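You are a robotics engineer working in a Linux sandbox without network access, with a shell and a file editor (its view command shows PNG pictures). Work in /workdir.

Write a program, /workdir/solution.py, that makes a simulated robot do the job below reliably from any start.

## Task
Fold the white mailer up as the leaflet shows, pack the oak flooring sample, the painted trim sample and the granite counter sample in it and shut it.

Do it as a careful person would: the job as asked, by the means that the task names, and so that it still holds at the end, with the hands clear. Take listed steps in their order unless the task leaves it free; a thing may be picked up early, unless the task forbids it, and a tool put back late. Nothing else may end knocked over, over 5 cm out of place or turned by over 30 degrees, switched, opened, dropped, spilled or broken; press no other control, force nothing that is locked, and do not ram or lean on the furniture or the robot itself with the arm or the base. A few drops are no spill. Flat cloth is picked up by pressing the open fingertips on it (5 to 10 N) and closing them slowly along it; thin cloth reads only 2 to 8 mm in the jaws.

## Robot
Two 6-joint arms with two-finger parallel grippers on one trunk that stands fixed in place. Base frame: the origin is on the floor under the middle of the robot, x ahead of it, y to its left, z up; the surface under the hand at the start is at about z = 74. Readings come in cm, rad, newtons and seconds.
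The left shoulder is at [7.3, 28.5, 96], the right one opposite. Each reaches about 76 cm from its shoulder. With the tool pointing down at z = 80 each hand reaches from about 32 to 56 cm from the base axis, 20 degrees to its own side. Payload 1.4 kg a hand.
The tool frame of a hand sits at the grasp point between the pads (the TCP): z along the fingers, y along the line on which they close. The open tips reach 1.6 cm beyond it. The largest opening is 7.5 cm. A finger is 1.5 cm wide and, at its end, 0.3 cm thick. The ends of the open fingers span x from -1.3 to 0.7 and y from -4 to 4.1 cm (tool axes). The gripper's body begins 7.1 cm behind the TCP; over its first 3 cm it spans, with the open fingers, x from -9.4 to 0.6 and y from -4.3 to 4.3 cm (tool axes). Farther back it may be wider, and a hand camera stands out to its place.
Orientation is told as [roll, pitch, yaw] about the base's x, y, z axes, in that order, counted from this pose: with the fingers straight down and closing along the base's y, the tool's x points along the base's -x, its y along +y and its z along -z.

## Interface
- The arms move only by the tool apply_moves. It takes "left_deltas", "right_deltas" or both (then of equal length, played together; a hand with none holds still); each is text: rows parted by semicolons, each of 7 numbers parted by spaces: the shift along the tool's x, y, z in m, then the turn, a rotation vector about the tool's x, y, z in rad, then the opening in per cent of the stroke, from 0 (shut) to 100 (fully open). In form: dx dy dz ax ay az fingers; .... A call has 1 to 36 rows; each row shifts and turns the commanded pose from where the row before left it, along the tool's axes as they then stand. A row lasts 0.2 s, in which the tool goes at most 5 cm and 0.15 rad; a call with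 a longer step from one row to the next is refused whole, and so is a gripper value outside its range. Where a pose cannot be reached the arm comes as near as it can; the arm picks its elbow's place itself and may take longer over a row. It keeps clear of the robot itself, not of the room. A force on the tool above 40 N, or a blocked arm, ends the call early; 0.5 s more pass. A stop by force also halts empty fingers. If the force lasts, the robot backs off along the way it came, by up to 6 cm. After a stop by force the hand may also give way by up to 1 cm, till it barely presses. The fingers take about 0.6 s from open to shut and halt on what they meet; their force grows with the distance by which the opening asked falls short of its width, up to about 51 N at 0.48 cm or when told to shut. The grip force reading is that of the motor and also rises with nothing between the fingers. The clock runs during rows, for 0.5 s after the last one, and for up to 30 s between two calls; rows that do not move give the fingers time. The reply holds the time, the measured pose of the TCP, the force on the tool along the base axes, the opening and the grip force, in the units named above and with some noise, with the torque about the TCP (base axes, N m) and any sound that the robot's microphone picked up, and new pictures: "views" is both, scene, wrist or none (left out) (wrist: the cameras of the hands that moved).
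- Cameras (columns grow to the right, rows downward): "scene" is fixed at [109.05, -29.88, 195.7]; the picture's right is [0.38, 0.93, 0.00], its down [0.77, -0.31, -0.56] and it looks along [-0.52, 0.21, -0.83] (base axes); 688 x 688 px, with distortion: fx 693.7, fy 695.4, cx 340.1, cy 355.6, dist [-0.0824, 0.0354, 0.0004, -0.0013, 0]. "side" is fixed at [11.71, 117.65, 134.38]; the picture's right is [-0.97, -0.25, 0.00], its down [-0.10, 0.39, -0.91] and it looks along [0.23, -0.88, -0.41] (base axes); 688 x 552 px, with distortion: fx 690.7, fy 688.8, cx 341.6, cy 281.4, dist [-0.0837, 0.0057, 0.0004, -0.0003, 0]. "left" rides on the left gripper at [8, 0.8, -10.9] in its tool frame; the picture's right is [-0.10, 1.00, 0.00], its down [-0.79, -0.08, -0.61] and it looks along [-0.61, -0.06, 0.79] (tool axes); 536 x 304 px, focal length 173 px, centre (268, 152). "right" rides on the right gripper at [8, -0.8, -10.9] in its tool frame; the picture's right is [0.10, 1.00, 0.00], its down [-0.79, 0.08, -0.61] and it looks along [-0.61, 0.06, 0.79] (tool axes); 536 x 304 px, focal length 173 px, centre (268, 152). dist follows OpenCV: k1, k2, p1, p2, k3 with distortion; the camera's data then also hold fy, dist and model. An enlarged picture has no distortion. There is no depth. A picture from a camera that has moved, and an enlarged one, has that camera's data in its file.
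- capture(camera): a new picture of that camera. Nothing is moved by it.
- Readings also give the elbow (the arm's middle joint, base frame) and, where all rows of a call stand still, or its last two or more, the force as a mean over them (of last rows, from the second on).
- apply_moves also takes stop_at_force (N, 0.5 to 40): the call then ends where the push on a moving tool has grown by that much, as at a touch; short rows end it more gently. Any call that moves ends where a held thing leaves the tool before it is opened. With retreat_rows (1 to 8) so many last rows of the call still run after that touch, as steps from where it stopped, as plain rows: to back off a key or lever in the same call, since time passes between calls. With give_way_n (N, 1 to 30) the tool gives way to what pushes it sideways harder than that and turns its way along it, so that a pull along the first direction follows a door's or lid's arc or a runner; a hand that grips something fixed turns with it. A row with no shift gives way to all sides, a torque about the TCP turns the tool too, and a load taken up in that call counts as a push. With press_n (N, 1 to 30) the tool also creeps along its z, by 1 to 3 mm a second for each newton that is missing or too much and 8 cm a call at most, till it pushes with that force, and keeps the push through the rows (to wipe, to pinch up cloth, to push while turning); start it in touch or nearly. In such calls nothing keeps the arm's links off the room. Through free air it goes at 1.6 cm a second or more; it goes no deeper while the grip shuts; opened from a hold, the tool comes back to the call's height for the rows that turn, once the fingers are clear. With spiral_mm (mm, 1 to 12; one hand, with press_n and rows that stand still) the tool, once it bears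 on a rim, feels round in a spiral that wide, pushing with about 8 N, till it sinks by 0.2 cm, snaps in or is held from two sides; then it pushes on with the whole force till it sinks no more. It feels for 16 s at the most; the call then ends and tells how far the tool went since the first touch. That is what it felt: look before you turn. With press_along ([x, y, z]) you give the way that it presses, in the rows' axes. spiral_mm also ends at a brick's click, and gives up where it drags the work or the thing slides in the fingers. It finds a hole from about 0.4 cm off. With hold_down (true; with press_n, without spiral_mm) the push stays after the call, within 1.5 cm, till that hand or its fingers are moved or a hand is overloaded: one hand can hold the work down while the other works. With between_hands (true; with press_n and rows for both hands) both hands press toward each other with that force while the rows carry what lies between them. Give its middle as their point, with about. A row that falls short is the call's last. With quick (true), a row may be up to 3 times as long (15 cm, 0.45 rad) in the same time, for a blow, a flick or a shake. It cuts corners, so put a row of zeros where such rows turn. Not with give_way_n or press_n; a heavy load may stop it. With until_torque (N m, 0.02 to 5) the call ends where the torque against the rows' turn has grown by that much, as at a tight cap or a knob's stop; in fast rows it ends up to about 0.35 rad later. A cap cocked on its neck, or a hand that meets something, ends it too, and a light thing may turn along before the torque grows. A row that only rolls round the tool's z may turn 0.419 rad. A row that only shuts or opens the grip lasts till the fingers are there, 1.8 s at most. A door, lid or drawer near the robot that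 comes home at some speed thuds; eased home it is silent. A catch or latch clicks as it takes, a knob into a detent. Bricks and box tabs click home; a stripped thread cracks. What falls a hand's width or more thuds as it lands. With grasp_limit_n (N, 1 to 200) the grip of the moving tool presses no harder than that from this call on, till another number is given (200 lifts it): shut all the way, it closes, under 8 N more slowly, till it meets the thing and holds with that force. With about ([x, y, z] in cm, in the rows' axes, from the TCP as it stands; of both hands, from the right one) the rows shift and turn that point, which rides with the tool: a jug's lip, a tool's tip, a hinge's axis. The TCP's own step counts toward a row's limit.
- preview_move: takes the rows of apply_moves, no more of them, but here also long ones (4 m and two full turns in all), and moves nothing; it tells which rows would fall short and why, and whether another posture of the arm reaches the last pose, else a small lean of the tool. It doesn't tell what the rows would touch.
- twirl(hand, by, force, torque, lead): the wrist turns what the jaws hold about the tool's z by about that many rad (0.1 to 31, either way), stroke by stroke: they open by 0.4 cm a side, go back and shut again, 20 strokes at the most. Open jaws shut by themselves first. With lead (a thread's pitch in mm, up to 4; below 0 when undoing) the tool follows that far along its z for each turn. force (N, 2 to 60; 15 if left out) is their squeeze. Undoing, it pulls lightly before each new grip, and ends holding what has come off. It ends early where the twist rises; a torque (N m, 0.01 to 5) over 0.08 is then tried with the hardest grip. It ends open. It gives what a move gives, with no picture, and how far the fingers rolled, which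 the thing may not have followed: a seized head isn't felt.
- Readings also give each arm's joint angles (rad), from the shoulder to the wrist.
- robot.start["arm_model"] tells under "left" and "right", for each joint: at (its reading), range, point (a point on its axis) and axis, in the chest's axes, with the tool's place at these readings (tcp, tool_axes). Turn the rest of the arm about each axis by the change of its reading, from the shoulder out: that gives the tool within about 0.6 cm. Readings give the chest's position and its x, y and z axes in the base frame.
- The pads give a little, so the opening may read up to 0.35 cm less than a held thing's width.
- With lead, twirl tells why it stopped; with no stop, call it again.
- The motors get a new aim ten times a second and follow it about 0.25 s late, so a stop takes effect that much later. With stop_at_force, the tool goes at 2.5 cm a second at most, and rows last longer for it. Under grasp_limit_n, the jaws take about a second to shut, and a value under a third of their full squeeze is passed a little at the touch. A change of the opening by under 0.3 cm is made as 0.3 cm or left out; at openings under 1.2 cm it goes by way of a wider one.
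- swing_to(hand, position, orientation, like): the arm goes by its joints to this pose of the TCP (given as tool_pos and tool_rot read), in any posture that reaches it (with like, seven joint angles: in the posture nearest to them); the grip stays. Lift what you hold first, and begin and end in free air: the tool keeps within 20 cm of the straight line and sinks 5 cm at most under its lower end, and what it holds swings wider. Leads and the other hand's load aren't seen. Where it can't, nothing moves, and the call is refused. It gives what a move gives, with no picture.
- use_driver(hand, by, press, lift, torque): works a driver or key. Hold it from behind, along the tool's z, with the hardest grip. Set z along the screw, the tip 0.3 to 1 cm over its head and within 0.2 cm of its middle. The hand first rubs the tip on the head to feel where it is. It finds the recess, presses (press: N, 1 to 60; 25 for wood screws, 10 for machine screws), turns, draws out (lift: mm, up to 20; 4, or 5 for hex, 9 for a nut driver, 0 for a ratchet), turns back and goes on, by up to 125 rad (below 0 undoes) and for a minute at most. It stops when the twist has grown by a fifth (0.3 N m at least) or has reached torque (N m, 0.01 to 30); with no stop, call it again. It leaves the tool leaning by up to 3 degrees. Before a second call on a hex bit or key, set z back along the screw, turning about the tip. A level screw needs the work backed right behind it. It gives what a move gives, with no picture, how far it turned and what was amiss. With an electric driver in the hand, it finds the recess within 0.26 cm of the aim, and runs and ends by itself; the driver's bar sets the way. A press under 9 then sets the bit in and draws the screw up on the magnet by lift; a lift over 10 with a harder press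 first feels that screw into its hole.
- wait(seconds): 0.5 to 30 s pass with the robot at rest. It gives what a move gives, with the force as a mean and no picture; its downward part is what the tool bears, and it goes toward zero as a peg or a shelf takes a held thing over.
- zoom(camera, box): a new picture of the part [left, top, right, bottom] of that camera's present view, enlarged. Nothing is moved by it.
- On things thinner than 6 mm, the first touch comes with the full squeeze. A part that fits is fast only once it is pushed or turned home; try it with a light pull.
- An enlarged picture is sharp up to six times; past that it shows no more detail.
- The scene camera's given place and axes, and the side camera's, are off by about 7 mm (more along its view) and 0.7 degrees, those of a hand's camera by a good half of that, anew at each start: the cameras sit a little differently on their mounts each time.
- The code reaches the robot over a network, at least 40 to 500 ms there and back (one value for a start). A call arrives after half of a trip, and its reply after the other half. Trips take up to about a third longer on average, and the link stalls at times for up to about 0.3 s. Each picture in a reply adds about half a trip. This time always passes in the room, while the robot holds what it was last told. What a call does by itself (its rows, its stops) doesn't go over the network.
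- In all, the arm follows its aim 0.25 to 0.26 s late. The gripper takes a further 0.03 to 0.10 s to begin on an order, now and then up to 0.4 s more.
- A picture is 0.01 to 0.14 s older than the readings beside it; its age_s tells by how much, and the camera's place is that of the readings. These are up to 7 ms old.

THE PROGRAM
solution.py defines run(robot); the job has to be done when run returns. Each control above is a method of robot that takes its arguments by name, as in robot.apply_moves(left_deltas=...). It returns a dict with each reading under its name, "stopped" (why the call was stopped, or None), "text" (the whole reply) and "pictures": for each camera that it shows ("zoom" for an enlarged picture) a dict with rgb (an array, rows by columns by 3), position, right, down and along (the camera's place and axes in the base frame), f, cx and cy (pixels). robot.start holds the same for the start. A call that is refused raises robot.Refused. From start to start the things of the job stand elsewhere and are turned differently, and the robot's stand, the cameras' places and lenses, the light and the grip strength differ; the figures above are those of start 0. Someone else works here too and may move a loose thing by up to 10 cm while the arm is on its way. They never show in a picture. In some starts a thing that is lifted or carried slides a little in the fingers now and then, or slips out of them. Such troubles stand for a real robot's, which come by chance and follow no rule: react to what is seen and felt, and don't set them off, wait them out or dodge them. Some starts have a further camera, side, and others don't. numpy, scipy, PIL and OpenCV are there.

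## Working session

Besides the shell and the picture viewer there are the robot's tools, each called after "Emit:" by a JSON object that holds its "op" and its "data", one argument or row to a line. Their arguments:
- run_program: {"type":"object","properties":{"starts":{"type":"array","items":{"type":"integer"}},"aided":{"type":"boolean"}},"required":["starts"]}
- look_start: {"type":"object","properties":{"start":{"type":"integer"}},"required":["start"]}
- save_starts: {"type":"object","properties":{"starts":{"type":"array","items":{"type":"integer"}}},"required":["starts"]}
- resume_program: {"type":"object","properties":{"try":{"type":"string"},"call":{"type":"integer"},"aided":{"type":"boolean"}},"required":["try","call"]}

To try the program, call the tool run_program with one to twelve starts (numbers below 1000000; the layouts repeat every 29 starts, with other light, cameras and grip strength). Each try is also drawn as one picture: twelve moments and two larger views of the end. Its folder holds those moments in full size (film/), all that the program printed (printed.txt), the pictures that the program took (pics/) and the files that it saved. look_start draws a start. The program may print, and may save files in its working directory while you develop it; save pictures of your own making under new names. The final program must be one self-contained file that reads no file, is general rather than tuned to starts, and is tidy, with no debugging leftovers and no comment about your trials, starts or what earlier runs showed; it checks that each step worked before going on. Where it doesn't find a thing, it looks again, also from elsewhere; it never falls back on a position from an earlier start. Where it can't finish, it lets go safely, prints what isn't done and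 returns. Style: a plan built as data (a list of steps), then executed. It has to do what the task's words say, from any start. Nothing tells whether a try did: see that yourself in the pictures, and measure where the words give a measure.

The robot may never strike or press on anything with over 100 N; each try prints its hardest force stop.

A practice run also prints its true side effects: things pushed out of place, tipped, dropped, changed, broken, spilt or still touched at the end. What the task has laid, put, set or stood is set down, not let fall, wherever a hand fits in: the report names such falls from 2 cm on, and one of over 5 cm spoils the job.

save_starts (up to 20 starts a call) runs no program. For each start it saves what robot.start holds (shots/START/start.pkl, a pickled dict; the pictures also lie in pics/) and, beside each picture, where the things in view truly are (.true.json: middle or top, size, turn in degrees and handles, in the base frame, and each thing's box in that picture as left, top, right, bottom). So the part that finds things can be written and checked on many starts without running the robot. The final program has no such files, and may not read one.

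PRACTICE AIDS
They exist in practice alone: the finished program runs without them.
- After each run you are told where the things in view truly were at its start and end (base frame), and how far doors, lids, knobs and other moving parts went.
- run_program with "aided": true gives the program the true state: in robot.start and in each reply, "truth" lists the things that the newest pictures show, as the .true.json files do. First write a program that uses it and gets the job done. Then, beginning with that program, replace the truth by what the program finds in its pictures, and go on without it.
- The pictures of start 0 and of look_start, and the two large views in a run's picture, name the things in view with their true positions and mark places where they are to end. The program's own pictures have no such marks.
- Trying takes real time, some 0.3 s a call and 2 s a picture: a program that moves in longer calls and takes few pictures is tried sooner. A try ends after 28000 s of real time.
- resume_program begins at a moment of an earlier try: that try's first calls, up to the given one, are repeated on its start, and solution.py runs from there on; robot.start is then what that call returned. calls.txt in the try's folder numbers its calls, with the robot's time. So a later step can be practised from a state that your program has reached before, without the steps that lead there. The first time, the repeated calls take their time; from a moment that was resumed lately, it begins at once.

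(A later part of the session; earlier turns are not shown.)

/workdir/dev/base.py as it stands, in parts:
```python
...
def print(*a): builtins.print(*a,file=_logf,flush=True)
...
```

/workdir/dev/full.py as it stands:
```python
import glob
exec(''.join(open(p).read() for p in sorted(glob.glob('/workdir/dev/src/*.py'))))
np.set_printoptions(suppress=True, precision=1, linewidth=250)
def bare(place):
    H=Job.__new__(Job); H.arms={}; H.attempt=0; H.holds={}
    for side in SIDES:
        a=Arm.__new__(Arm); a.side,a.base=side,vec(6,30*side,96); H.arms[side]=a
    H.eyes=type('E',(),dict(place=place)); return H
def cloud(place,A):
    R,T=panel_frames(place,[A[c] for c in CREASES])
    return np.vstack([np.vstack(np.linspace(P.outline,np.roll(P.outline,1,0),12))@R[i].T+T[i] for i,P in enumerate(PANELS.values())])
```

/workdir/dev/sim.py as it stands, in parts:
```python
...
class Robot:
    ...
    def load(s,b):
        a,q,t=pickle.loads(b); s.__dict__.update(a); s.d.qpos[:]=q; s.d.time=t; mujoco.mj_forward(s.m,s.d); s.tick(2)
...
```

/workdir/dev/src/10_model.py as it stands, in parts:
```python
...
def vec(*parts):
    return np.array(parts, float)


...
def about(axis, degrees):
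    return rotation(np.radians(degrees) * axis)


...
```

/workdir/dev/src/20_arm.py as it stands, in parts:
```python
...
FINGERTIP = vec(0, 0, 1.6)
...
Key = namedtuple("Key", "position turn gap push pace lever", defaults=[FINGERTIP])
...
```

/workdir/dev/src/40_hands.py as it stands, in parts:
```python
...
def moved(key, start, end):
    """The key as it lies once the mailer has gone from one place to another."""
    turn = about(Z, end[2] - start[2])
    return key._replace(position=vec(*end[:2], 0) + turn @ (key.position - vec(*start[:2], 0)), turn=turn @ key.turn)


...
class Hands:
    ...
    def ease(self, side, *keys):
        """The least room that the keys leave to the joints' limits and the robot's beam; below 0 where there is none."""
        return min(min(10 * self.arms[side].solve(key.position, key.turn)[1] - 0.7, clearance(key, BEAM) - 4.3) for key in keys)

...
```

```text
truly, parts that move: white mailer left front ear turns from 90 (shut) to 0 (open) degrees: -0 at the start, -70.6 to 90 on the way, 89.5 at the end; white mailer right front ear turns from 90 (shut) to 0 (open) degrees: -0 at the start, -70.6 to 90 on the way, 89.5 at the end; white mailer left outer wall turns from 90 (shut) to 0 (open) degrees: -0 at the start, -0 to 90.4 on the way, 89.6 at the end; white mailer right wall top turns from 90 (shut) to 0 (open) degrees: 0 at the start, 0 to 89.9 on the way, 88.6 at the end; white mailer right inner wall turns from 90 (shut) to 0 (open) degrees: 0 at the start, 0 to 132.4 on the way, 90.8 at the end; white mailer front wall turns from 90 (shut) to 0 (open) degrees: 0 at the start, 0 to 159 on the way, 89.3 at the end; white mailer right outer wall turns from 90 (shut) to 0 (open) degrees: -0 at the start, -3.9 to 90.4 on the way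, 89.6 at the end; white mailer left wall top turns from 90 (shut) to 0 (open) degrees: 0 at the start, 0 to 87.5 on the way, 86.2 at the end
The mailer is folded, packed and shut.

start 192: the program ran to its end; ended at 546 s after 392 calls; force stops 0; side effects: none; picture: runs/062_start192/film.png
truly, at the start (base frame, cm): white mailer middle [44.2, -13.9, 74.1], turned -96.0 degrees; oak flooring sample middle [46.8, 24.6, 74.8], turned 150.0 degrees; white mailer inside top [44.6, -13.9, 74.3], turned -96.0 degrees; painted trim sample middle [60.8, -42.1, 74.8], turned -74.0 degrees; granite counter sample middle [48.0, -50.6, 74.8], turned -129.0 degrees; white mailer left front ear middle [36.7, -1.6, 74.1], turned to -0.0 degrees (shut 90.0, open 0.0); white mailer front wall middle [35.4, -12.9, 74.1], turned to 0.0 degrees (shut 90.0, open 0.0); white mailer right front ear middle [34.2, -24.2, 74.1], turned to -0.0 degrees (shut 90.0, open 0.0); white mailer left outer wall middle [45.6, -1.0, 74.1], turned to -0.0 degrees (shut 90.0, open 0.0); white mailer left wall top middle [46.0, 2.8, 74.1], turned to 0.0 degrees (shut 90.0, open 0.0); white mailer left inner wall middle [46.4, 6.6, 74.1], turned to 0.0 degrees (shut 90.0, open 0.0); white mailer right wall top middle [42.4, -30.6, 74.1], turned to 0.0 degrees (shut 90.0, open 0.0); white mailer right outer wall middle [42.8, -26.7, 74.1], turned to -0.0 degrees (shut 90.0, open 0.0); white mailer right inner wall middle [42.0, -34.3, 74.1], turned to 0.0 degrees (shut 90.0, open 0.0); white mailer left back ear middle [54.2, -3.5, 74.1], turned to 0.0 degrees (shut 90.0, open 0.0); white mailer right back ear middle [51.8, -26.1, 74.1], turned to 0.0 degrees (shut 90.0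, open 0.0)
truly, at the end (base frame, cm): white mailer middle [38.2, 0.9, 74.1], turned -87.0 degrees; oak flooring sample middle [39.0, 1.8, 75.1], turned 93.0 degrees; white mailer inside top [38.6, 0.9, 74.3], turned -87.0 degrees; painted trim sample middle [39.0, -0.3, 76.7], turned 93.0 degrees; granite counter sample middle [38.8, -0.5, 78.3], turned -85.0 degrees; white mailer left wall top middle [37.7, 9.9, 81.2], turned to 90.4 degrees (shut 90.0, open 0.0); white mailer right wall top middle [38.7, -8.1, 81.3], turned to 84.9 degrees (shut 90.0, open 0.0); white mailer left front ear middle [34.7, 9.7, 77.6], turned to 89.5 degrees (shut 90.0, open 0.0); white mailer right front ear middle [35.7, -8.3, 77.6], turned to 89.5 degrees (shut 90.0, open 0.0); white mailer left outer wall middle [37.7, 10.2, 77.7], turned to 89.6 degrees (shut 90.0, open 0.0); white mailer left inner wall middle [37.7, 9.5, 77.8], turned to 89.0 degrees (shut 90.0, open 0.0); white mailer right outer wall middle [38.7, -8.5, 77.7], turned to 89.6 degrees (shut 90.0, open 0.0); white mailer left lid wing middle [38.0, 8.9, 78.4], turned to 94.4 degrees (shut 90.0, open 0.0); white mailer right inner wall middle [38.7, -7.8, 77.8], turned to 94.5 degrees (shut 90.0, open 0.0); white mailer left back ear middle [40.7, 10.0, 77.5], turned to 89.5 degrees (shut 90.0, open 0.0); white mailer right lid wing middle [38.8, -7.1, 78.4], turned to 94.5 degrees (shut 90.0, open 0.0)
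truly, parts that move: white mailer left front ear turns from 90 (shut) to 0 (open) degrees: -0 at the start, -71.5 to 90 on the way, 89.5 at the end; white mailer front wall turns from 90 (shut) to 0 (open) degrees: 0 at the start, 0 to 159.3 on the way, 89.3 at the end; white mailer right front ear turns from 90 (shut) to 0 (open) degrees: -0 at the start, -71.5 to 90.1 on the way, 89.5 at the end; white mailer left outer wall turns from 90 (shut) to 0 (open) degrees: -0 at the start, -0 to 90.3 on the way, 89.6 at the end; white mailer left wall top turns from 90 (shut) to 0 (open) degrees: 0 at the start, 0 to 93.3 on the way, 90.4 at the end; white mailer left inner wall turns from 90 (shut) to 0 (open) degrees: 0 at the start, 0 to 111.5 on the way, 89 at the end; white mailer right wall top turns from 90 (shut) to 0 (open) degrees: 0 at the start, 0 to 86.1 on the way, 84.9 at the end; white mailer right outer wall turns from 90 (shut) to 0 (open) degrees: -0 at the start, -4 to 90.4 on the way, 89.6 at the end
The mailer is folded, packed and shut.
```

View /workdir/shots/19/pics/000_scene.png

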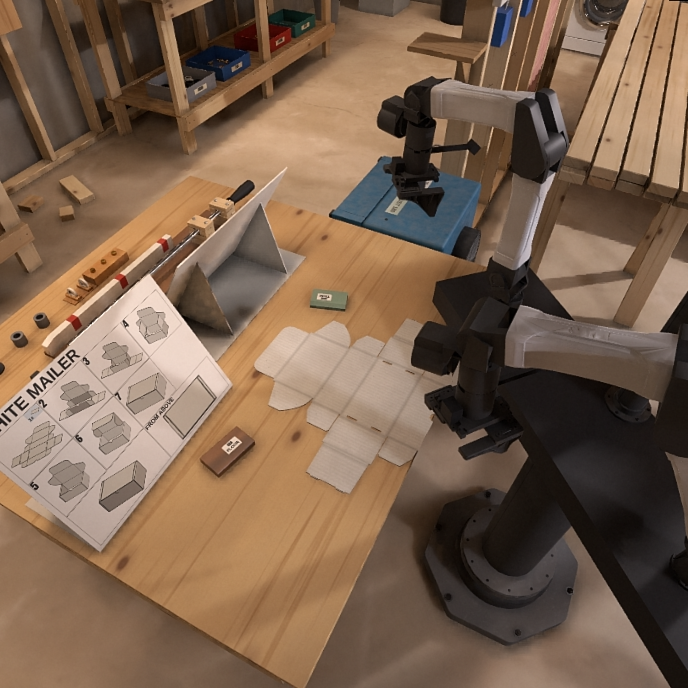

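```bash
cd /workdir; cp -r dev/src bak/src_062; grep -E "TROUBLE|     call|LOST|NONE|tilt" runs/062_start*/log.txt | grep -v "click, click$\|in reach$\|left the tool\|would fall short" | cut -c1-220
```

```text
runs/062_start182/log.txt:  TROUBLE the tuck springs back @ fold_tuck call 333 | l tip [-1.4 16.4 21.1] gap 5.97 F [ 1.5 -1.2 -1.5] | r tip [ 5.2  5.  11.5] gap 0.67 F [-4.  -2.   2.1]
runs/062_start183/log.txt:     call 215 stopped in row 3 (left hand): the force on the tool passed its limit at 40 N (the readings are from after the stop); the commanded pose is now the measured one
runs/062_start183/log.txt:  TROUBLE stopped in row 3 (left hand): the force on the tool passed its limit at 40 N (the readings are from after the stop); the commanded pose is now the measured one @ lock_side>seat_side>mo
runs/062_start183/log.txt:  TROUBLE the painted trim sample does not follow the fingers @ pack>lay_in>shift>nudge call 317 | l tip [-11.1  37.2  16.4] gap 7.38 F [0.8 0.3 1.7] | r tip [ 6.9 37.7  9.7] gap 7.45 F [ 3.  -0
runs/062_start183/log.txt:  TROUBLE the painted trim sample lies awkwardly @ pack>lay_in call 338 | l tip [-11.4  36.9  15.5] gap 7.38 F [0.2 0.4 1.2] | r tip [10.1 35.3  6.2] gap 7.45 F [-6.5  1.6 -0.9]
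runs/062_start185/log.txt:     call 223 heard: click, click|stopped in row 9 (right hand): the force on the tool passed its limit at 40 N (the readings are from after the stop); the commanded pose is now the measured one
runs/062_start185/log.txt:  TROUBLE stopped in row 9 (right hand): the force on the tool passed its limit at 40 N (the readings are from after the stop); the commanded pose is now the measured one @ lock_side>seat_side>m
runs/062_start191/log.txt:  TROUBLE the granite counter sample is not in the jaws @ pack>lay_in>grasp>check_load call 283 | l tip [-11.2  37.2  16.3] gap 7.51 F [-0.1 -0.1  0.8] | r tip [17.9 29.1  1.9] gap 0.00 F [-0.5 
```

```bash
cd /workdir/dev; cat src/20_arm.py; cat src/30_eyes.py
```

```text
# ---------------------------------------------------------------- the arms

DOWN = np.diag([-1.0, 1.0, -1.0])
FINGERTIP = vec(0, 0, 1.6)
FULL_GAP = 7.5

Key = namedtuple("Key", "position turn gap push pace lever", defaults=[FINGERTIP])
Key.__doc__ = "A TCP pose, the jaws' gap, the force to exert, the cm per row on the way and the tool's point that exerts it."


class Arm:
    """Kinematics and joint springs of one arm, and what it was last told."""

    UPPER, FORE, KINK, WRIST, TOOL = 26.4, 25.224, 0.2402, 7.41, vec(4.43, 0, 16.61)
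    LOW = vec(-2.58, -1.535, 0.035, -1.535, -1.535, -2.059)
    HIGH = vec(2.58, 2.059, 3.054, 1.535, 1.535, 2.059)
    STIFFNESS = vec(7000, 6900, 6300, 1570, 1280, 1120)
    FRICTION = vec(22, 50, 46, 10, 9, 5)

    def __init__(self, side, reply):
        self.side, self.name, self.base = side, NAME[side], vec(6, 30 * side, 96)
        self.offset = np.zeros(6)
        self.trim = np.zeros(6)
        self.lead = np.zeros(6)
        self.adrift = False
        self.read(reply)
        self.take_over(self.gap)
        if np.linalg.norm(rotvec(self.told[1] @ DOWN)) < 0.04:
            self.told = (self.told[0], DOWN)

    def read(self, reply):
        self.reading = (np.array(reply[self.name + "_tool_pos"], float),
                        Rotation.from_euler("xyz", reply[self.name + "_tool_rot"]).as_matrix() @ DOWN)
        self.joints = self.solve(*self.reading)[0]
        self.gap = reply[self.name + "_gripper_width"]
        self.force = np.array(reply[self.name + "_force"], float)

    @property
    def loaded(self):
        """Whether the jaws are shut on something as wide as a sample."""
        return bool(self.key.gap < 1 and self.gap > 4)

    def take_over(self, gap):
        """Goes on from where the arm stands."""
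        self.told = self.reading
        self.key = Key(*self.pose(), gap, np.zeros(3), 3)
        self.aim = self.joints + self.offset

    def fall_back(self, before, after, lack):
        """Goes on from a row that ended short by so many cm and rad."""
        (position, turn), self.key, self.aim = after
        shift, spin = (capped(back, most) for back, most in zip((before[0][0] - position, rotvec(turn.T @ before[0][1])), lack))
        self.told, self.adrift = (position + shift, turn @ rotation(spin)), True

    def pose(self):
        return self.chain(self.joints + self.offset)[:2]

    def chain(self, q):
        """The TCP's position and turn, and a point on each joint's axis with that axis."""
        out = vec(np.cos(q[0]), np.sin(q[0]), 0)
        across = vec(-out[1], out[0], 0)

        def ray(angle):
            return np.sin(angle) * out + np.cos(angle) * Z

        shoulder = self.base + 2 * out
        elbow = shoulder + self.UPPER * ray(q[1])
        pitch = elbow + self.FORE * ray(q[1] + q[2] - self.KINK)
        link, yaw_axis = ray(q[1:4].sum()), ray(q[1:4].sum() + np.pi / 2)
        wrist = pitch + self.WRIST * link
        z = np.cos(q[4]) * link + np.sin(q[4]) * cross(yaw_axis, link)
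        x = np.cos(q[5]) * yaw_axis + np.sin(q[5]) * cross(z, yaw_axis)
        turn = np.column_stack([x, cross(z, x), z])
        return (wrist + turn @ self.TOOL, turn, np.array([self.base, shoulder, elbow, pitch, wrist, wrist]),
                np.array([Z, across, across, across, yaw_axis, z]))

    def solve(self, position, turn):
        """The joint angles of a pose, and by how many rad they keep off the nearest limit."""
        wrist, z = position - turn @ self.TOOL - self.base, turn[:, 2]
        swing = np.arctan2(wrist[1], wrist[0])
        out = vec(np.cos(swing), np.sin(swing), 0)
        yaw = -np.arcsin(np.clip(z @ vec(-out[1], out[0], 0), -1, 1))
        dip = np.arctan2(z @ out, z[2]) % (2 * np.pi)
        yaw_axis = np.cos(dip) * out - np.sin(dip) * Z
        roll = np.arctan2(turn[:, 0] @ cross(z, yaw_axis), turn[:, 0] @ yaw_axis)
        far, high = wrist @ out - 2 - self.WRIST * np.sin(dip), wrist[2] - self.WRIST * np.cos(dip)
        span = np.hypot(far, high)
        bend = np.arccos(np.clip((span ** 2 - self.UPPER ** 2 - self.FORE ** 2) / (2 * self.UPPER * self.FORE), -1, 1))
        lift = np.arctan2(far, high) - np.arctan2(self.FORE * np.sin(bend), self.UPPER + self.FORE * np.cos(bend))
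        q = vec(swing, lift, bend + self.KINK, dip - lift - bend - self.KINK, yaw, roll)
        return q, min((q - self.LOW).min(), (self.HIGH - q).min(), (self.UPPER + self.FORE - span) / 10)

    def torques(self, q, key):
        position, turn, points, axes = self.chain(q)
        return np.cross(axes, position + turn @ key.lever - points) @ key.push

    def row(self, key):
        """The row that brings the true hand to the key, allowing for soft joints and their friction."""
        q = self.solve(key.position, key.turn)[0]
        slack = self.FRICTION / self.STIFFNESS
        self.lead = np.clip(self.lead + q - self.aim, -slack, slack)
        order = q - self.offset + self.trim + self.lead + self.torques(q, key) / self.STIFFNESS
        position, turn = self.chain(np.clip(order, self.LOW + 0.01, self.HIGH - 0.01))[:2]
        shift, spin = self.told[1].T @ (position - self.told[0]), rotvec(self.told[1].T @ turn)
        shift, spin = np.round(capped(shift / 100, 0.049), 5), np.round(capped(spin, 0.148), 5)
        self.told = (self.told[0] + self.told[1] @ shift * 100, self.told[1] @ rotation(spin))
        self.key, self.aim = key, q
        return " ".join("%.5f" % v for v in (*shift, *spin)) + " %.1f" % min(100, 100 * key.gap / FULL_GAP)

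    def between(self, keys):
        """One key for each row on straight lines through the keys."""
        rows, last = [], self.key
        for key in keys:
            spin = rotvec(last.turn.T @ key.turn)
            count = int(max(1, *np.ceil([np.linalg.norm(key.position - last.position) / key.pace - 1e-6,
                                         np.linalg.norm(spin) / 0.13, np.linalg.norm(key.push - last.push) / 6,
                                         abs(key.gap - last.gap) / 2.6])))
            for share in np.arange(1, count + 1) / count:
                position, gap, push = (a + (b - a) * share for a, b in (
                    (last.position, key.position), (last.gap, key.gap), (last.push, key.push)))
                rows.append(key._replace(position=position, turn=last.turn @ rotation(spin * share), gap=gap, push=push))
            last = key
        return rows

    def swing(self, start, end):
        """Keys from one pose to another by the joints."""
        a, b = self.solve(start.position, start.turn)[0], self.solve(end.position, end.turn)[0]
        coarse = [self.chain(q)[:2] for q in np.linspace(a, b, 9)]
        rows = [8 * max(np.linalg.norm(p - q) / 4.2, np.linalg.norm(rotvec(r.T @ s)) / 0.125) for (p, r), (q, s) in zip(coarse, coarse[1:])]
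        count = int(1 + max(*rows, *np.abs(b - a) / 0.18))
        return [Key(*self.chain(a + (b - a) * share)[:2], start.gap + (end.gap - start.gap) * share, end.push, 4.5)
                for share in np.arange(1, count + 1) / count]


class Rig:
    """Plays keys on the two arms."""

    def __init__(self, robot):
        self.robot, self.reply, self.clicks = robot, robot.start, 0
        self.arms = {side: Arm(side, robot.start) for side in SIDES}

    def take(self, reply):
        self.reply = reply
        self.clicks += (reply.get("heard") or "").count("click")
        for arm in self.arms.values():
            arm.read(reply)
        return reply

    def move(self, paths, carrying=False, repeats=3, **options):
        """Plays a list of keys on each of the given sides, together.

        Card that gives way in the jaws ends a call like a lost load; unless a load is carried, the move goes on.
        """
        rows = {side: self.arms[side].between(keys) for side, keys in paths.items()}
        count = max(map(len, rows.values()))
        rows = {side: keys + keys[-1:] * (count - len(keys)) for side, keys in rows.items()}
        for first in range(0, count, 36):
            deltas, trail = {}, {}
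            for side, keys in rows.items():
                arm = self.arms[side]
                trail[side], texts = [(arm.told, arm.key, arm.aim)], []
                for key in keys[first:first + 36]:
                    texts.append(arm.row(key))
                    trail[side].append((arm.told, arm.key, arm.aim))
                deltas[NAME[side] + "_deltas"] = ";".join(texts)
            reply = self.take(self.robot.apply_moves(**deltas, **options))
            if reply["stopped"]:
                for side, arm in self.arms.items():
                    arm.told, arm.adrift = arm.reading, True
                    if side in rows:
                        arm.take_over(arm.key.gap)
                given = re.search(r"row (\d+).*held thing left", reply["stopped"])
                if carrying or not given:
                    raise Trouble(reply["stopped"])
                done = min(first + int(given[1]), count - 1)
                rest = {side: [arm.key] for side, arm in self.arms.items() if arm.key.push.any()}
                for side, keys in rows.items():
                    self.arms[side].key, rest[side] = keys[done], keys[done:]
                return self.move(rest, repeats=repeats - (count == 1), **options) if repeats else None
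            short = re.findall(r"(left|right) hand out of reach.*?row (\d+).*?short by ([\d.]+) cm and ([\d.]+) rad", reply["text"])
            if short:
                row, lacks = min(int(found[1]) for found in short), {name: (float(cm), float(rad)) for name, _, cm, rad in short}
                for side in rows:
                    self.arms[side].fall_back(trail[side][row - 1], trail[side][row], lacks.get(NAME[side], (0, 0)))
                raise Trouble("the %s hand fell short" % short[0][0])

    def allows(self, side, *keys):
        """Whether an arm can be told these keys; a hard push takes its order far beyond where the hand stands."""
        arm = copy(self.arms[side])
        rows = ";".join(map(arm.row, arm.between(keys)))
        return "fall short" not in self.robot.preview_move(**{arm.name + "_deltas": rows})["text"]

    def settle(self, side):
        """In free air, takes up what the arm lacks to its key. After a stop, it is the last order that is in doubt."""
        arm = self.arms[side]
        if arm.adrift:
            arm.told, arm.adrift = arm.chain(arm.joints + arm.trim + arm.lead)[:2], False
        elif arm.aim[2] > 0.75:
            arm.trim = np.clip(arm.trim + 0.4 * (arm.aim - arm.joints - arm.offset), -0.05, 0.05)

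    def wait(self, seconds):
        self.take(self.robot.wait(seconds=seconds))


# ---------------------------------------------------------------- finding things on the table

Sample = namedtuple("Sample", "length width colour least_match")
THICKNESS = 1.6
SAMPLES = {"oak flooring sample": Sample(10, 5.4, "oak", 0.4), "painted trim sample": Sample(9, 5.4, "sage", 0.46),
           "granite counter sample": Sample(7.6, 5, "grey", 0.5)}
COLOURS = {"wood": ((0, 0, 0), (0.11, 0.03, 0.5)), "grey": ((0.42, 0, 0), (0.14, 0.045, 0.6)),
           "oak": ((-0.08, -0.07, -0.6), (0.25, 0.025, 0.32)), "sage": ((0.47, 0.12, 0), (0.14, 0.05, 0.5))}


def likeness(colours, kind):
    mean, spread = COLOURS[kind]
    return np.exp(-np.sum(((colours - mean) / spread) ** 2, 2) / 2)


def sample_outline(name):
    return vec((1, 1), (-1, 1), (-1, -1), (1, -1)) * SAMPLES[name][:2] / 2


def footprint(outlines, margin=0.0, origin=GRID[0, 0, :2], shape=GRID.shape[:2]):
    """The table's cells that the outlines, grown by the margin, cover."""
    cells = np.zeros(shape, np.uint8)
    for outline in outlines:
        cv2.fillPoly(cells, [np.int32(np.round((outline[:, 1::-1] - origin[::-1]) / CELL * 16))], 1, shift=4)
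    return cv2.distanceTransform(1 - cells, cv2.DIST_L2, 5) * CELL <= margin


def matches(evidence, outlines):
    """For each cell: how well a patch of these outlines round it, with a clear rim, agrees with the evidence (-1 to 1)."""
    half = int(min(45, np.abs(np.vstack(outlines)).max()) / CELL) + 6
    body, grown = (footprint(outlines, margin, vec(-half, -half) * CELL, (2 * half + 1,) * 2) for margin in (0, 2))
    rim = grown & ~body
    return cv2.filter2D(np.float32(evidence), -1, np.float32(body / body.sum() - rim / rim.sum()) / 2, borderType=cv2.BORDER_CONSTANT)


def best_place(scores, turns, near, radius):
    """The place and score of the peak in the maps, one for each turn, within a radius of a point."""
    scores = np.array(scores) * (np.linalg.norm(GRID[..., :2] - near[:2], axis=2) < radius)
    top = np.unravel_index(scores.argmax(), scores.shape)
    close = np.argwhere(scores >= scores[top] - 0.025)
    close = close[np.abs(close[:, 1:] - top[1:]).max(1) < 4]
    turn = turns[top[0]] + wrapped(turns[close[:, 0]] - turns[top[0]], 180).mean()
    return vec(*GRID[close[:, 1], close[:, 2], :2].mean(0), turn), scores[top]


def shadow(state, camera):
    """The panels' outlines as a camera sees them against the table, from the mailer's place."""
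    outlines = [panel.outline @ turn.T + shift for panel, turn, shift in zip(PANELS.values(), *panel_frames(state[PLACE], state[ANGLES]))]
    return [(camera + (points - camera) * (camera[2] - TABLE) / np.maximum(2, camera[2] - points[:, 2:]))[:, :2] - state[:2]
            for points in outlines]


def camera_axes(picture):
    return Rotation.from_matrix(np.column_stack([picture[axis] for axis in ("right", "down", "along")])).as_matrix()


def mount_error(picture, position, axes, gap):
    """How far a hand's camera sits off its given place in the tool's axes, by the open fingertips; None if they don't show."""
    centre, equations = vec(picture["cx"], picture["cy"]), []
    for finger in SIDES:
        tip = (vec(0.55, finger * (gap / 2 + 0.17), 1.6) - position) @ axes
        left, top = np.round(tip[:2] / tip[2] * picture["f"] + centre).astype(int) - 14
        patch = cv2.resize(np.float32(picture["rgb"][top:top + 29, left:left + 29, 0]), None, fx=4, fy=4, interpolation=cv2.INTER_CUBIC)
        dark, light = np.percentile(patch, (4, 70))
        blobs = cv2.connectedComponents(np.uint8(patch < (dark + light) / 2))[1]
        rows, columns = np.nonzero(blobs == np.bincount(blobs[-1], blobs[-1] > 0).argmax())
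        if light < 2 * dark or rows.min() == 0:
            return None
        u, v = (vec(columns[rows < rows.min() + 6].mean(), rows.min() + 4) / 4 - 0.375 + (left, top) - centre) / picture["f"]
        equations += [(1, 0, -u, tip[0] - u * tip[2]), (0, 1, -v, tip[1] - v * tip[2])]
    error, misfit = np.linalg.lstsq(np.array(equations)[:, :3], np.array(equations)[:, 3], rcond=None)[:2]
    return axes @ error if misfit[0] < 0.02 else None


def forgotten(state, covariance, part, mean, spreads):
    """The state and its covariance with all that was learnt of one part put aside for a new guess."""
    state, covariance = state.copy(), covariance.copy()
    covariance[part] = covariance[:, part] = 0
    state[part], covariance[part, part] = mean, np.diag(np.square(spreads))
    return state, covariance


Fit = namedtuple("Fit", "merit share state covariance doubts at_odds")
Fit.__doc__ = """A fit's merit, the share of the cut edges that it meets, its result,
the creases whose panels it misses and whether it misses most of what one of the views shows."""


class Eyes:
    """Keeps track of the mailer, the samples, the free table and the errors of the arms' readings."""

    JOINT_ERROR, SCENE_ERROR = vec(0.5, 0.5, 0.6, 1.2, 1.1, 1.6), vec(0.7, 0.7, 0.7, 0.7, 0.7, 1.5)
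    DRIFT = np.r_[1.2, 1.2, 4, np.full(len(CREASES), 2), np.tile(0.4 * JOINT_ERROR, 2), np.full(6, 0.02)]

    def __init__(self, rig):
        self.rig, self.views, self.tables, self.samples = rig, [], [], {}
        self.state = np.r_[38, np.zeros(STATE_SIZE - 1)]
        self.covariance = np.diag(np.r_[self.DRIFT[PLACE], np.ones(len(CREASES)), np.tile(self.JOINT_ERROR, 2), self.SCENE_ERROR] ** 2)
        self.scene = rig.robot.start["pictures"]["scene"]
        self.mounts, self.mount_errors = {}, {side: [] for side in SIDES}
        for side, arm in rig.arms.items():
            picture, (position, turn) = rig.robot.start["pictures"][arm.name], arm.reading
            self.mounts[side] = (picture["position"] - position) @ turn, turn.T @ camera_axes(picture)
            self.hand_view(side, picture)

    @property
    def place(self):
        return self.state[PLACE].copy()

    def angle(self, crease, side=None):
        return self.state[ENTRY[sided(side, crease)]]

    def rolled(self, side):
        return sum(self.angle(crease, side) for crease in ("outer wall", "wall top", "inner wall")) > 200

    def point(self, part, x, y):
        """Where a point of the flat blank has got to with its panel, in the mailer's frame."""
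        turn, shift = (frames[PARTS.index(part)] for frames in panel_frames(np.zeros(3), self.state[ANGLES]))
        return turn @ vec(x, y, CARD / 2) + shift - TABLE * Z

    def inner_rise(self, side):
        """How steeply an inner wall's edge stands off the flat side's last crease."""
        _, y, z = self.point(sided(side, "inner wall"), 0, side * 23.8)
        return np.degrees(np.arctan2(z - CARD / 2, side * y - 16.9))

    def rims(self):
        """Points along all the mailer's edges."""
        turns, shifts = panel_frames(self.place, self.state[ANGLES])
        return apply(turns[MARK_PANEL], MARK_POINT) + shifts[MARK_PANEL]

    def hand_view(self, side, picture):
        arm, (position, axes), errors = self.rig.arms[side], self.mounts[side], self.mount_errors[side]
        error = mount_error(picture, position, axes, arm.gap) if arm.gap > 7 else None
        errors += [] if error is None else [error]
        shift = camera_axes(picture) @ axes.T @ np.median(errors or [np.zeros(3)], 0)
        return View(picture, picture["position"] + shift, camera_axes(picture), ERRORS[side], screws(*arm.chain(arm.joints)[2:]))

    def scene_view(self, middle, radius):
        """The fixed camera's view of a ball."""
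        scene, axes = self.scene, camera_axes(self.scene)
        local = (middle - scene["position"]) @ axes
        box = np.r_[local[:2] - radius, local[:2] + radius] / local[2] * scene["f"] + (scene["cx"], scene["cy"]) * 2
        box = np.clip(box, (0, 0, 60, 60), np.tile(scene["rgb"].shape[1::-1], 2) - (60, 60, 0, 0))
        picture = self.rig.robot.zoom(camera="scene", box=[int(edge) for edge in box])["pictures"]["zoom"]
        errors = np.vstack([screws(np.tile(scene["position"], (3, 1)), axes.T), np.hstack([np.zeros((3, 3)), axes.T])])
        return View(picture, scene["position"], axes, ERRORS["scene"], errors)

    def shoot(self, middle, radius):
        self.views = [self.hand_view(side, self.rig.robot.capture(camera=NAME[side])["pictures"][NAME[side]]) for side in SIDES]
        self.views.append(self.scene_view(middle, radius))
        self.hide_arms()

    def hide_arms(self):
        for side, arm in self.rig.arms.items():
            hand, rest = arm_solids(arm, arm.joints + np.radians(self.state[ERRORS[side]]))
            for view in self.views:
                if view.part == ERRORS[side]:
                    view.hide(hand, self.state, 0.3)
                else:
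                    view.hide(hand + rest, self.state, 0.8)

    def outside(self):
        """The marks that no rolled side has swallowed."""
        return ~np.isin(MARK_PANEL, [PARTS.index(sided(side, name)) for side in SIDES if self.rolled(side)
                                     for name in ("floor", "front ear", "back ear", "inner wall")])

    def fit(self, mean, covariance, *groups):
        """Fits the steady panels to one group of views after another, then tries the loose creases' angles, then fits all."""
        def steady(creases):
            return self.outside() & ~MOVED_BY[:, [ENTRY[crease] for crease in creases]].any(1)[MARK_PANEL]

        spreads = np.sqrt(np.diag(covariance))
        loose = [crease for crease in CREASES if spreads[ENTRY[crease]] > 12 and "top" not in crease]
        state, narrowed = mean, covariance
        for views in groups or [self.views]:
            state, narrowed = refine(views, state, state, narrowed, steady(loose), len(DICE))
        state = refine(self.views, state, mean, covariance, steady(loose))[0]
        for number, crease in enumerate(loose):
            chosen = steady(loose[number + 1:]) & MOVED_BY[MARK_PANEL, ENTRY[crease]]
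            state = scan(self.views, state, crease, spreads[ENTRY[crease]], chosen)
        for _ in range(3):
            state, narrowed = refine(self.views, state, mean, covariance, self.outside())
        supports = [support([view], state, self.outside()) for view in self.views]
        seen, missed = (np.array([np.bincount(MARK_PANEL[marks], ~MARK_CREASE[marks] & (met < least), len(PARTS)) for marks, met in supports])
                        for least in (2, 0.2))
        return Fit(sum(merit(met) for _, met in supports), 1 - (missed.sum() + 10) / (seen.sum() + 10), state, narrowed,
                   (missed.sum(0) > 0.5 * seen.sum(0) + 4)[1:], any(missed.sum(1) > 0.45 * seen.sum(1) + 10))

    def search(self, radius, turns):
        """The mailer's place by its white patch on the table, in the views from well above it."""
        turns, scores = np.arange(-turns, turns + 1, 5), 0
        height = self.rims()[:, 2].max() - TABLE
        for view in self.views:
            if view.position[2] - TABLE > min(45, 15 + 2 * height):
                colours, weights = view.table(self.state, CARD)
                evidence = (likeness(colours, "grey") - likeness(colours, "wood")) * (weights > 0.5)
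                scores += np.array([matches(evidence, shadow(self.state + turn * np.eye(STATE_SIZE)[2], view.position)) for turn in turns])
        return best_place(scores, self.place[2] + turns, self.place, radius)[0]

    def expect(self, crease, angle, spread):
        """Notes that a crease has been worked: about where it should stand, give or take the spread."""
        self.state, self.covariance = forgotten(self.state, self.covariance, slice(ENTRY[crease], ENTRY[crease] + 1), angle, [spread])

    def expect_at(self, place):
        """Notes where the mailer should have got to; the further it has gone, the less sure that is."""
        self.covariance[PLACE, PLACE] += np.diag(((place - self.place) / 4) ** 2)
        self.state[PLACE] = place

    def update(self, radius, turns):
        """Fits the mailer to the views, near its last place or else anywhere within the radius; tells whether it shows."""
        def best(*fits):
            return max(fits, key=lambda fit: fit.merit)

        def at(place):
            return np.r_[place, self.state[PLACE.stop:]]

        *hands, scene = self.views
        covariance, singly = self.covariance + np.diag(self.DRIFT ** 2), [[view] for view in self.views[::-1]]
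        fit = best(self.fit(self.state, covariance), self.fit(self.state, covariance, *singly))
        if fit.share < 0.75:
            places = [self.search(radius, turns), fit.state[PLACE], *(self.place + vec((3, 0, 0), (-3, 0, 0), (0, 3, 0), (0, -3, 0)))]
            fit = best(fit, *(self.fit(at(place), covariance, *singly) for place in places))
        if fit.at_odds:
            unaligned = [forgotten(at(place), covariance, scene.part, 0, 1.5 * self.SCENE_ERROR) for place in (self.place, fit.state[PLACE])]
            anew = best(*(self.fit(*prior, hands, [scene]) for prior in unaligned))
            fit = best(fit, anew._replace(merit=anew.merit - 10))
        if fit.doubts.any():
            covariance[ANGLES, ANGLES] += np.diag(fit.doubts * 22 ** 2)
            again = self.fit(at(fit.state[PLACE]), covariance)
            fit = best(fit, again._replace(merit=again.merit - 3))
        return self.accept(fit)

    def accept(self, fit):
        if fit.share > 0.55:
            self.state, self.covariance = fit.state, fit.covariance
            for side, arm in self.rig.arms.items():
                arm.offset = np.radians(self.state[ERRORS[side]])
        return fit.share > 0.55

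    def look(self, sample=None, around=13):
        """Looks at the mailer, and at the table round a sample as well."""
        middle, radius = vec(*placed((5, 0), self.place), TABLE + 5), 30
        if sample:
            beyond = vec(*self.samples[sample][:2], TABLE) - middle
            more = max(0, np.linalg.norm(beyond) + around + 1 - radius) / 2
            middle, radius = middle + more * unit(beyond), radius + more
        self.shoot(middle, radius)
        return self.update(15, 30)

    def survey(self):
        """Looks over the whole table, and keeps the views for finding things on it."""
        self.shoot(vec(45, 0, TABLE), 65)
        seen = self.update(100, 180)
        self.tables += [(view, self.state.copy()) for view in self.views]
        for _, state in self.tables:
            state[ERRORS["scene"]] = self.state[ERRORS["scene"]]
        return seen

    def outline(self, name):
        return placed(sample_outline(name), self.samples[name])

    def find(self, name, tables, near, radius):
        """Notes a sample's place on the table beside the mailer, if the views show it within the radius."""
        total = weight = 0
        for view, state in tables:
            colours, weights = view.table(state, 0.65 * THICKNESS)
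            own, wood = likeness(colours, SAMPLES[name].colour), likeness(colours, "wood")
            taken = footprint([outline + state[:2] for outline in shadow(state, view.position)]) & (likeness(colours, "grey") > own / 2)
            for other in self.samples.keys() - {name}:
                taken |= footprint([self.outline(other)], 1) & (likeness(colours, SAMPLES[other].colour) > own / 2)
            total, weight = total + weights ** 2 * np.where(taken, -1, (own - wood) / (own + wood + 0.1)), weight + weights ** 2
        turns = np.arange(0, 180, 5)
        scores = [matches(total / (weight + 0.2), [placed(sample_outline(name), (0, 0, turn))]) for turn in turns]
        place, score = best_place(scores, turns, near, radius)
        if score < SAMPLES[name].least_match:
            return False
        last = self.samples.get(name, place)[2]
        self.samples[name] = vec(*place[:2], last + wrapped(place[2] - last, 180))
        return True

    def find_again(self, name, radius):
        return self.find(name, [(view, self.state) for view in self.views], self.samples[name], radius)

    def free_table(self):
        """The cells where some view shows bare wood, the mailer or a sample."""
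        free = footprint([placed(panel.outline, self.place) for panel in PANELS.values()] + list(map(self.outline, self.samples)), 2)
        for view, state in self.tables:
            colours, weights = view.table(state, 0)
            free |= (likeness(colours, "wood") > 0.4) & (weights > 0.7)
        return cv2.medianBlur(np.uint8(free), 7) > 0
```

```bash
cd /workdir/dev; cat > f19b.py <<'E'
from full import *
import pickle, collections, sys
K=pickle.load(open('keys.pkl','rb'))
G=collections.OrderedDict()
for names,side,place,keys in K:
    top=names[-1]
    if top in('choose_places','make_room','pack','lay_out_blank','back_off'): continue
    if 'slide_blank' in names or 'rest' in names: continue
    nm=[n for n in names[::-1] if n not in('move','travel','reach')]
    G.setdefault(('>'.join(nm[:3]),side),[]).extend((Key(*k),place,names) for k in keys)
places=[eval(a) for a in sys.argv[1:]]
def leaned(k,place,lean):
    R=about(about(Z,place[2])@Y,-lean); tip=k.position+k.turn@FINGERTIP
    return k._replace(position=tip+R@(k.position-tip),turn=R@k.turn)
print(' '*54,*['%22s'%(','.join(map(str,p))) for p in places])
for (top,side),L in G.items():
    row=[]
    for p in places:
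        H=bare(vec(*p)); ref=L[0][1]; ks=[moved(k,ref,vec(*p)) for k,pl,n in L[::max(1,len(L)//25)]]
        e=[H.ease(side,*[leaned(k,p,l) for k in ks]) for l in (0,15,30,45)]
        row.append(' |'+''.join('%5.1f'%x for x in (e if e[0]<0.5 else e[:1])).ljust(20))
    print('%-51s %2d'%(top,side),*row)
E
python3 f19b.py 38,0,0 42,-14,-15 44,-18,-20 42,-18,-15 40,-16,-15
```

```text
                                                                       38,0,0             42,-14,-15             44,-18,-20             42,-18,-15             40,-16,-15
fold_back_ear>lift_edge>arrive                       1  |  5.8                 | -8.5 -2.1  4.2 10.0  |-14.0 -7.5 -1.1  4.7  |-10.5 -4.3  1.9  7.5  | -7.8 -1.5  4.6  9.7
fold_back_ear>lift_edge>arrive                      -1  |  5.7                 |  6.4                 |  6.1                 |  6.0                 |  6.8               
fold_back_ear>lift_edge                              1  |  1.6                 |-11.8 -5.9  0.2  6.3  |-16.9-10.9 -4.6  1.5  |-14.1 -8.3 -2.3  3.6  |-11.4 -5.6  0.4  6.4
fold_back_ear>arrive                                 1  |  9.4                 | -2.1  4.1 10.0  9.5  | -7.8 -1.6  4.3  9.3  | -3.7  2.4  8.1 10.0  | -1.1  5.0 10.8  9.2
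fold_back_ear                                        1  |  9.1                 | -3.6  2.2  7.5  8.2  | -9.0 -3.1  2.3  6.5  | -5.8 -0.2  4.9  8.8  | -3.1  2.6  7.7  7.9
lift_inner_wall>lift_edge>arrive                     1  |  8.2                 |  1.6                 | -4.2  2.4  9.0 11.3  |  0.0  6.5 12.6  9.4  |  2.7               
lift_inner_wall>lift_edge                            1  |  4.4                 | -2.1  3.8  9.5  8.4  | -7.4 -1.3  5.1 11.3  | -4.1  1.8  7.9  9.4  | -1.5  4.3  9.6  8.0
fold_back_ear>lift_edge                             -1  |  1.5                 |  2.6                 |  2.3                 |  2.4                 |  3.1               
fold_back_ear>arrive                                -1  |  9.4                 |  9.3                 |  9.0                 |  8.5                 |  9.2               
fold_back_ear                                       -1  |  9.1                 |  9.2                 |  8.9                 |  8.6                 |  9.3               
lift_inner_wall>lift_edge>arrive                    -1  |  8.2                 |  8.2                 |  8.0                 |  7.7                 |  6.4               
lift_inner_wall>lift_edge                           -1  |  4.4                 |  4.5                 |  4.4                 |  4.2                 |  4.6               
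stand_front_wall>crease_front_wall>take_inner_wall  -1  |  6.2                 |  5.2                 |  4.9                 |  4.1                 |  4.9               
stand_front_wall>crease_front_wall                   1  |  4.5                 |  4.9                 |  3.8                 |  4.8                 |  5.2               
stand_front_wall>crease_front_wall                  -1  |  0.5 -5.6-10.1-12.8  |  0.6                 |  1.2                 |  2.2                 |  0.5 -6.4-11.9-14.9
stand_front_wall>arrive                              1  |  5.6                 |  8.6                 |  5.6                 |  7.7                 |  8.1               
stand_front_wall>arrive                             -1  |  8.7                 |  9.2                 |  8.9                 |  8.7                 |  9.5               
stand_front_wall                                     1  |  5.6                 |  2.6                 | -2.6  3.4  7.5  1.0  |  0.1  5.7  4.2 -2.4  |  2.9               
fold_front_ear>hold_front_wall                       1  |  6.8                 |  8.4                 |  4.9                 |  7.9                 |  8.6               
fold_front_ear                                      -1  |  5.6                 |  4.0                 |  3.7                 |  2.1                 |  2.7               
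fold_front_ear>hold_front_wall                      -1  |  6.8                 |  5.5                 |  5.9                 |  5.7                 |  4.8               
fold_front_ear>release>let_go                        1  |  6.8                 |  8.0                 |  4.2                 |  7.6                 |  8.4               
fold_front_ear                                       1  |  5.7                 |  4.0                 | -1.4  4.5  5.6  5.3  |  3.0                 |  5.0               
raise_back_wall>take_back_ear                        1  |  3.4                 |-10.5 -4.4  1.8  7.5  |-15.6 -9.3 -3.0  2.7  |-13.0 -7.0 -1.0  4.6  |-10.2 -4.2  1.8  7.4
raise_back_wall>swing_back_wall                      1  |  3.9                 |-10.2 -4.0  2.1 -2.3  |-15.3 -9.0 -2.8 -0.5  |-12.7 -6.6 -0.7 -1.2  | -9.9 -3.8  2.1 -2.2
raise_back_wall>take_back_ear>release               -1  |  6.8                 |  5.5                 |  5.9                 |  5.8                 |  4.8               
raise_back_wall>take_back_ear                       -1  |  4.1                 |  5.1                 |  5.0                 |  5.2                 |  5.7               
raise_back_wall>carry                                1  |  6.6                 |  9.4                 |  4.8                 |  6.4                 |  9.2               
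raise_back_wall>carry                               -1  |  5.0                 |  6.2                 |  6.0                 |  6.3                 |  6.9               
raise_back_wall>release>let_go                       1  |  6.6                 | 10.4                 |  6.1                 |  7.7                 |  9.9               
raise_back_wall                                      1  |  6.1                 |  4.6                 | -1.4  3.8  5.6  5.4  |  4.5                 |  6.3               
raise_back_wall>swing_back_wall                     -1  |  5.5                 |  5.4                 |  5.6                 |  4.9                 |  4.3               
lock_side>raise_side                                 1  |  2.1                 |  5.6                 | -0.4  3.9  0.1 -3.1  |  5.5                 |  6.0               
lock_side>swing_back_wall                           -1  |  6.2                 |  4.9                 |  5.1                 |  4.3                 |  3.8               
lock_side                                            1  |  3.9                 | 10.3                 |  7.6                 |  9.0                 |  8.7               
lock_side>seat_side                                  1  |  5.8                 | 11.0                 |  7.1                 |  8.5                 |  9.5               
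lock_side>raise_side>release                        -1  |  5.4                 |  4.9                 |  5.1                 |  4.3                 |  3.8               
lock_side>raise_side                                -1  |  2.5                 |  0.7                 |  1.3                 |  1.8                 | -0.4 -3.7 -9.9-13.8
lock_side                                           -1  |  3.9                 |  2.5                 |  2.8                 |  2.6                 |  1.7               
lock_side>seat_side                                 -1  |  5.8                 |  4.7                 |  4.9                 |  4.2                 |  3.6               
place_box>carry                                      1  |  5.5                 | 11.2                 |  7.6                 |  9.1                 |  9.4               
place_box>carry                                     -1  |  4.5                 |  4.6                 |  4.8                 |  3.9                 |  3.5               
place_box>release>let_go                             1  |  3.5                 |  9.9                 |  7.4                 |  8.8                 |  7.9               
place_box>release>let_go                            -1  |  3.2                 |  4.7                 |  4.9                 |  4.1                 |  3.1               
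fold_tuck>hold_lid                                   1  |  2.0                 |  0.7                 | -5.7 -1.3  1.9  1.9  |  1.1                 |  2.0               
fold_tuck>hold_lid                                  -1  |  2.6                 |  2.4                 |  2.4                 |  1.0                 |  1.4               
fold_tuck>pinch_wing                                -1  |  2.8                 |  2.4                 |  2.4                 |  2.2                 |  2.5               
fold_tuck>pinch_wing>sweep                          -1  |  3.3                 |  2.6                 |  2.6                 |  2.4                 |  2.5               
fold_tuck>pinch_wing>sweep                           1  |  2.3                 |  2.4                 | -2.9  1.0  2.9  3.2  |  2.6                 |  2.7               
fold_tuck>pinch_wing                                 1  |  2.3                 |  2.4                 | -2.9  1.0  2.9  3.2  |  2.6                 |  2.7               
fold_tuck>release>let_go                             1  |  0.1 -0.6 -1.0 -1.1  | -0.8  1.9  1.8  1.7  | -6.9 -2.5  1.7  1.6  |  0.1  2.1  2.2  2.3  |  1.9               
fold_tuck>carry                                     -1  |  3.3                 |  2.7                 |  2.6                 |  2.4                 |  2.5               
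fold_tuck                                            1  |  2.7                 |  1.6                 | -4.3 -0.2  3.0  3.0  | -0.1  3.5  3.9  4.1  |  2.5               
fold_tuck>sweep                                      1  |  3.4                 |  2.7                 | -3.2  0.7  4.0  4.4  |  1.4                 |  3.7               
fold_tuck>sweep                                     -1  |  3.0                 |  2.5                 |  2.5                 |  2.4                 |  2.4               
fold_tuck                                           -1  |  3.0                 |  2.5                 |  2.5                 |  2.4                 |  2.4               
fold_wings>pinch_wing                                1  |  2.6                 |  3.0                 | -2.3  1.7  2.8  2.8  |  2.5                 |  3.2               
fold_wings>pinch_wing>sweep                          1  |  3.3                 |  3.3                 | -0.8  3.1  3.8  4.0  |  3.8                 |  3.7               
fold_wings>pinch_wing>sweep                         -1  |  2.7                 |  2.4                 |  2.4                 |  1.6                 |  2.5               
fold_wings>pinch_wing                               -1  |  2.7                 |  2.4                 |  2.4                 |  1.6                 |  2.5               
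fold_wings                                           1  |  2.7                 |  3.1                 | -1.3  2.6  3.0  3.0  |  3.4                 |  3.5               
fold_wings                                          -1  |  2.7                 |  2.4                 |  2.4                 |  0.8                 |  1.3               
fold_wings>square_wings                              1  |  0.5 -4.3 -8.7-14.4  |  3.8                 |  4.6                 |  3.8                 |  2.8               
fold_wings>square_wings                             -1  |  0.5 -4.3 -8.7-14.4  |  0.2 -4.3-13.1-18.0  |  0.5                 | -0.2 -5.2-13.8-17.4  | -0.5 -6.2-17.4-20.1
shut_lid>lower_lid                                   1  |  2.4                 |  3.4                 | -1.2  2.5  3.4  0.9  |  3.4                 |  3.7               
shut_lid>lower_lid                                  -1  |  2.4                 | -0.5 -2.5 -5.3-10.2  | -0.5 -2.6 -5.4-10.2  | -2.5 -5.2 -8.9 -8.8  | -2.4 -5.2 -8.9 -8.7
shut_lid                                             1  |  6.4                 |  8.3                 |  4.5                 |  7.8                 |  8.6               
```

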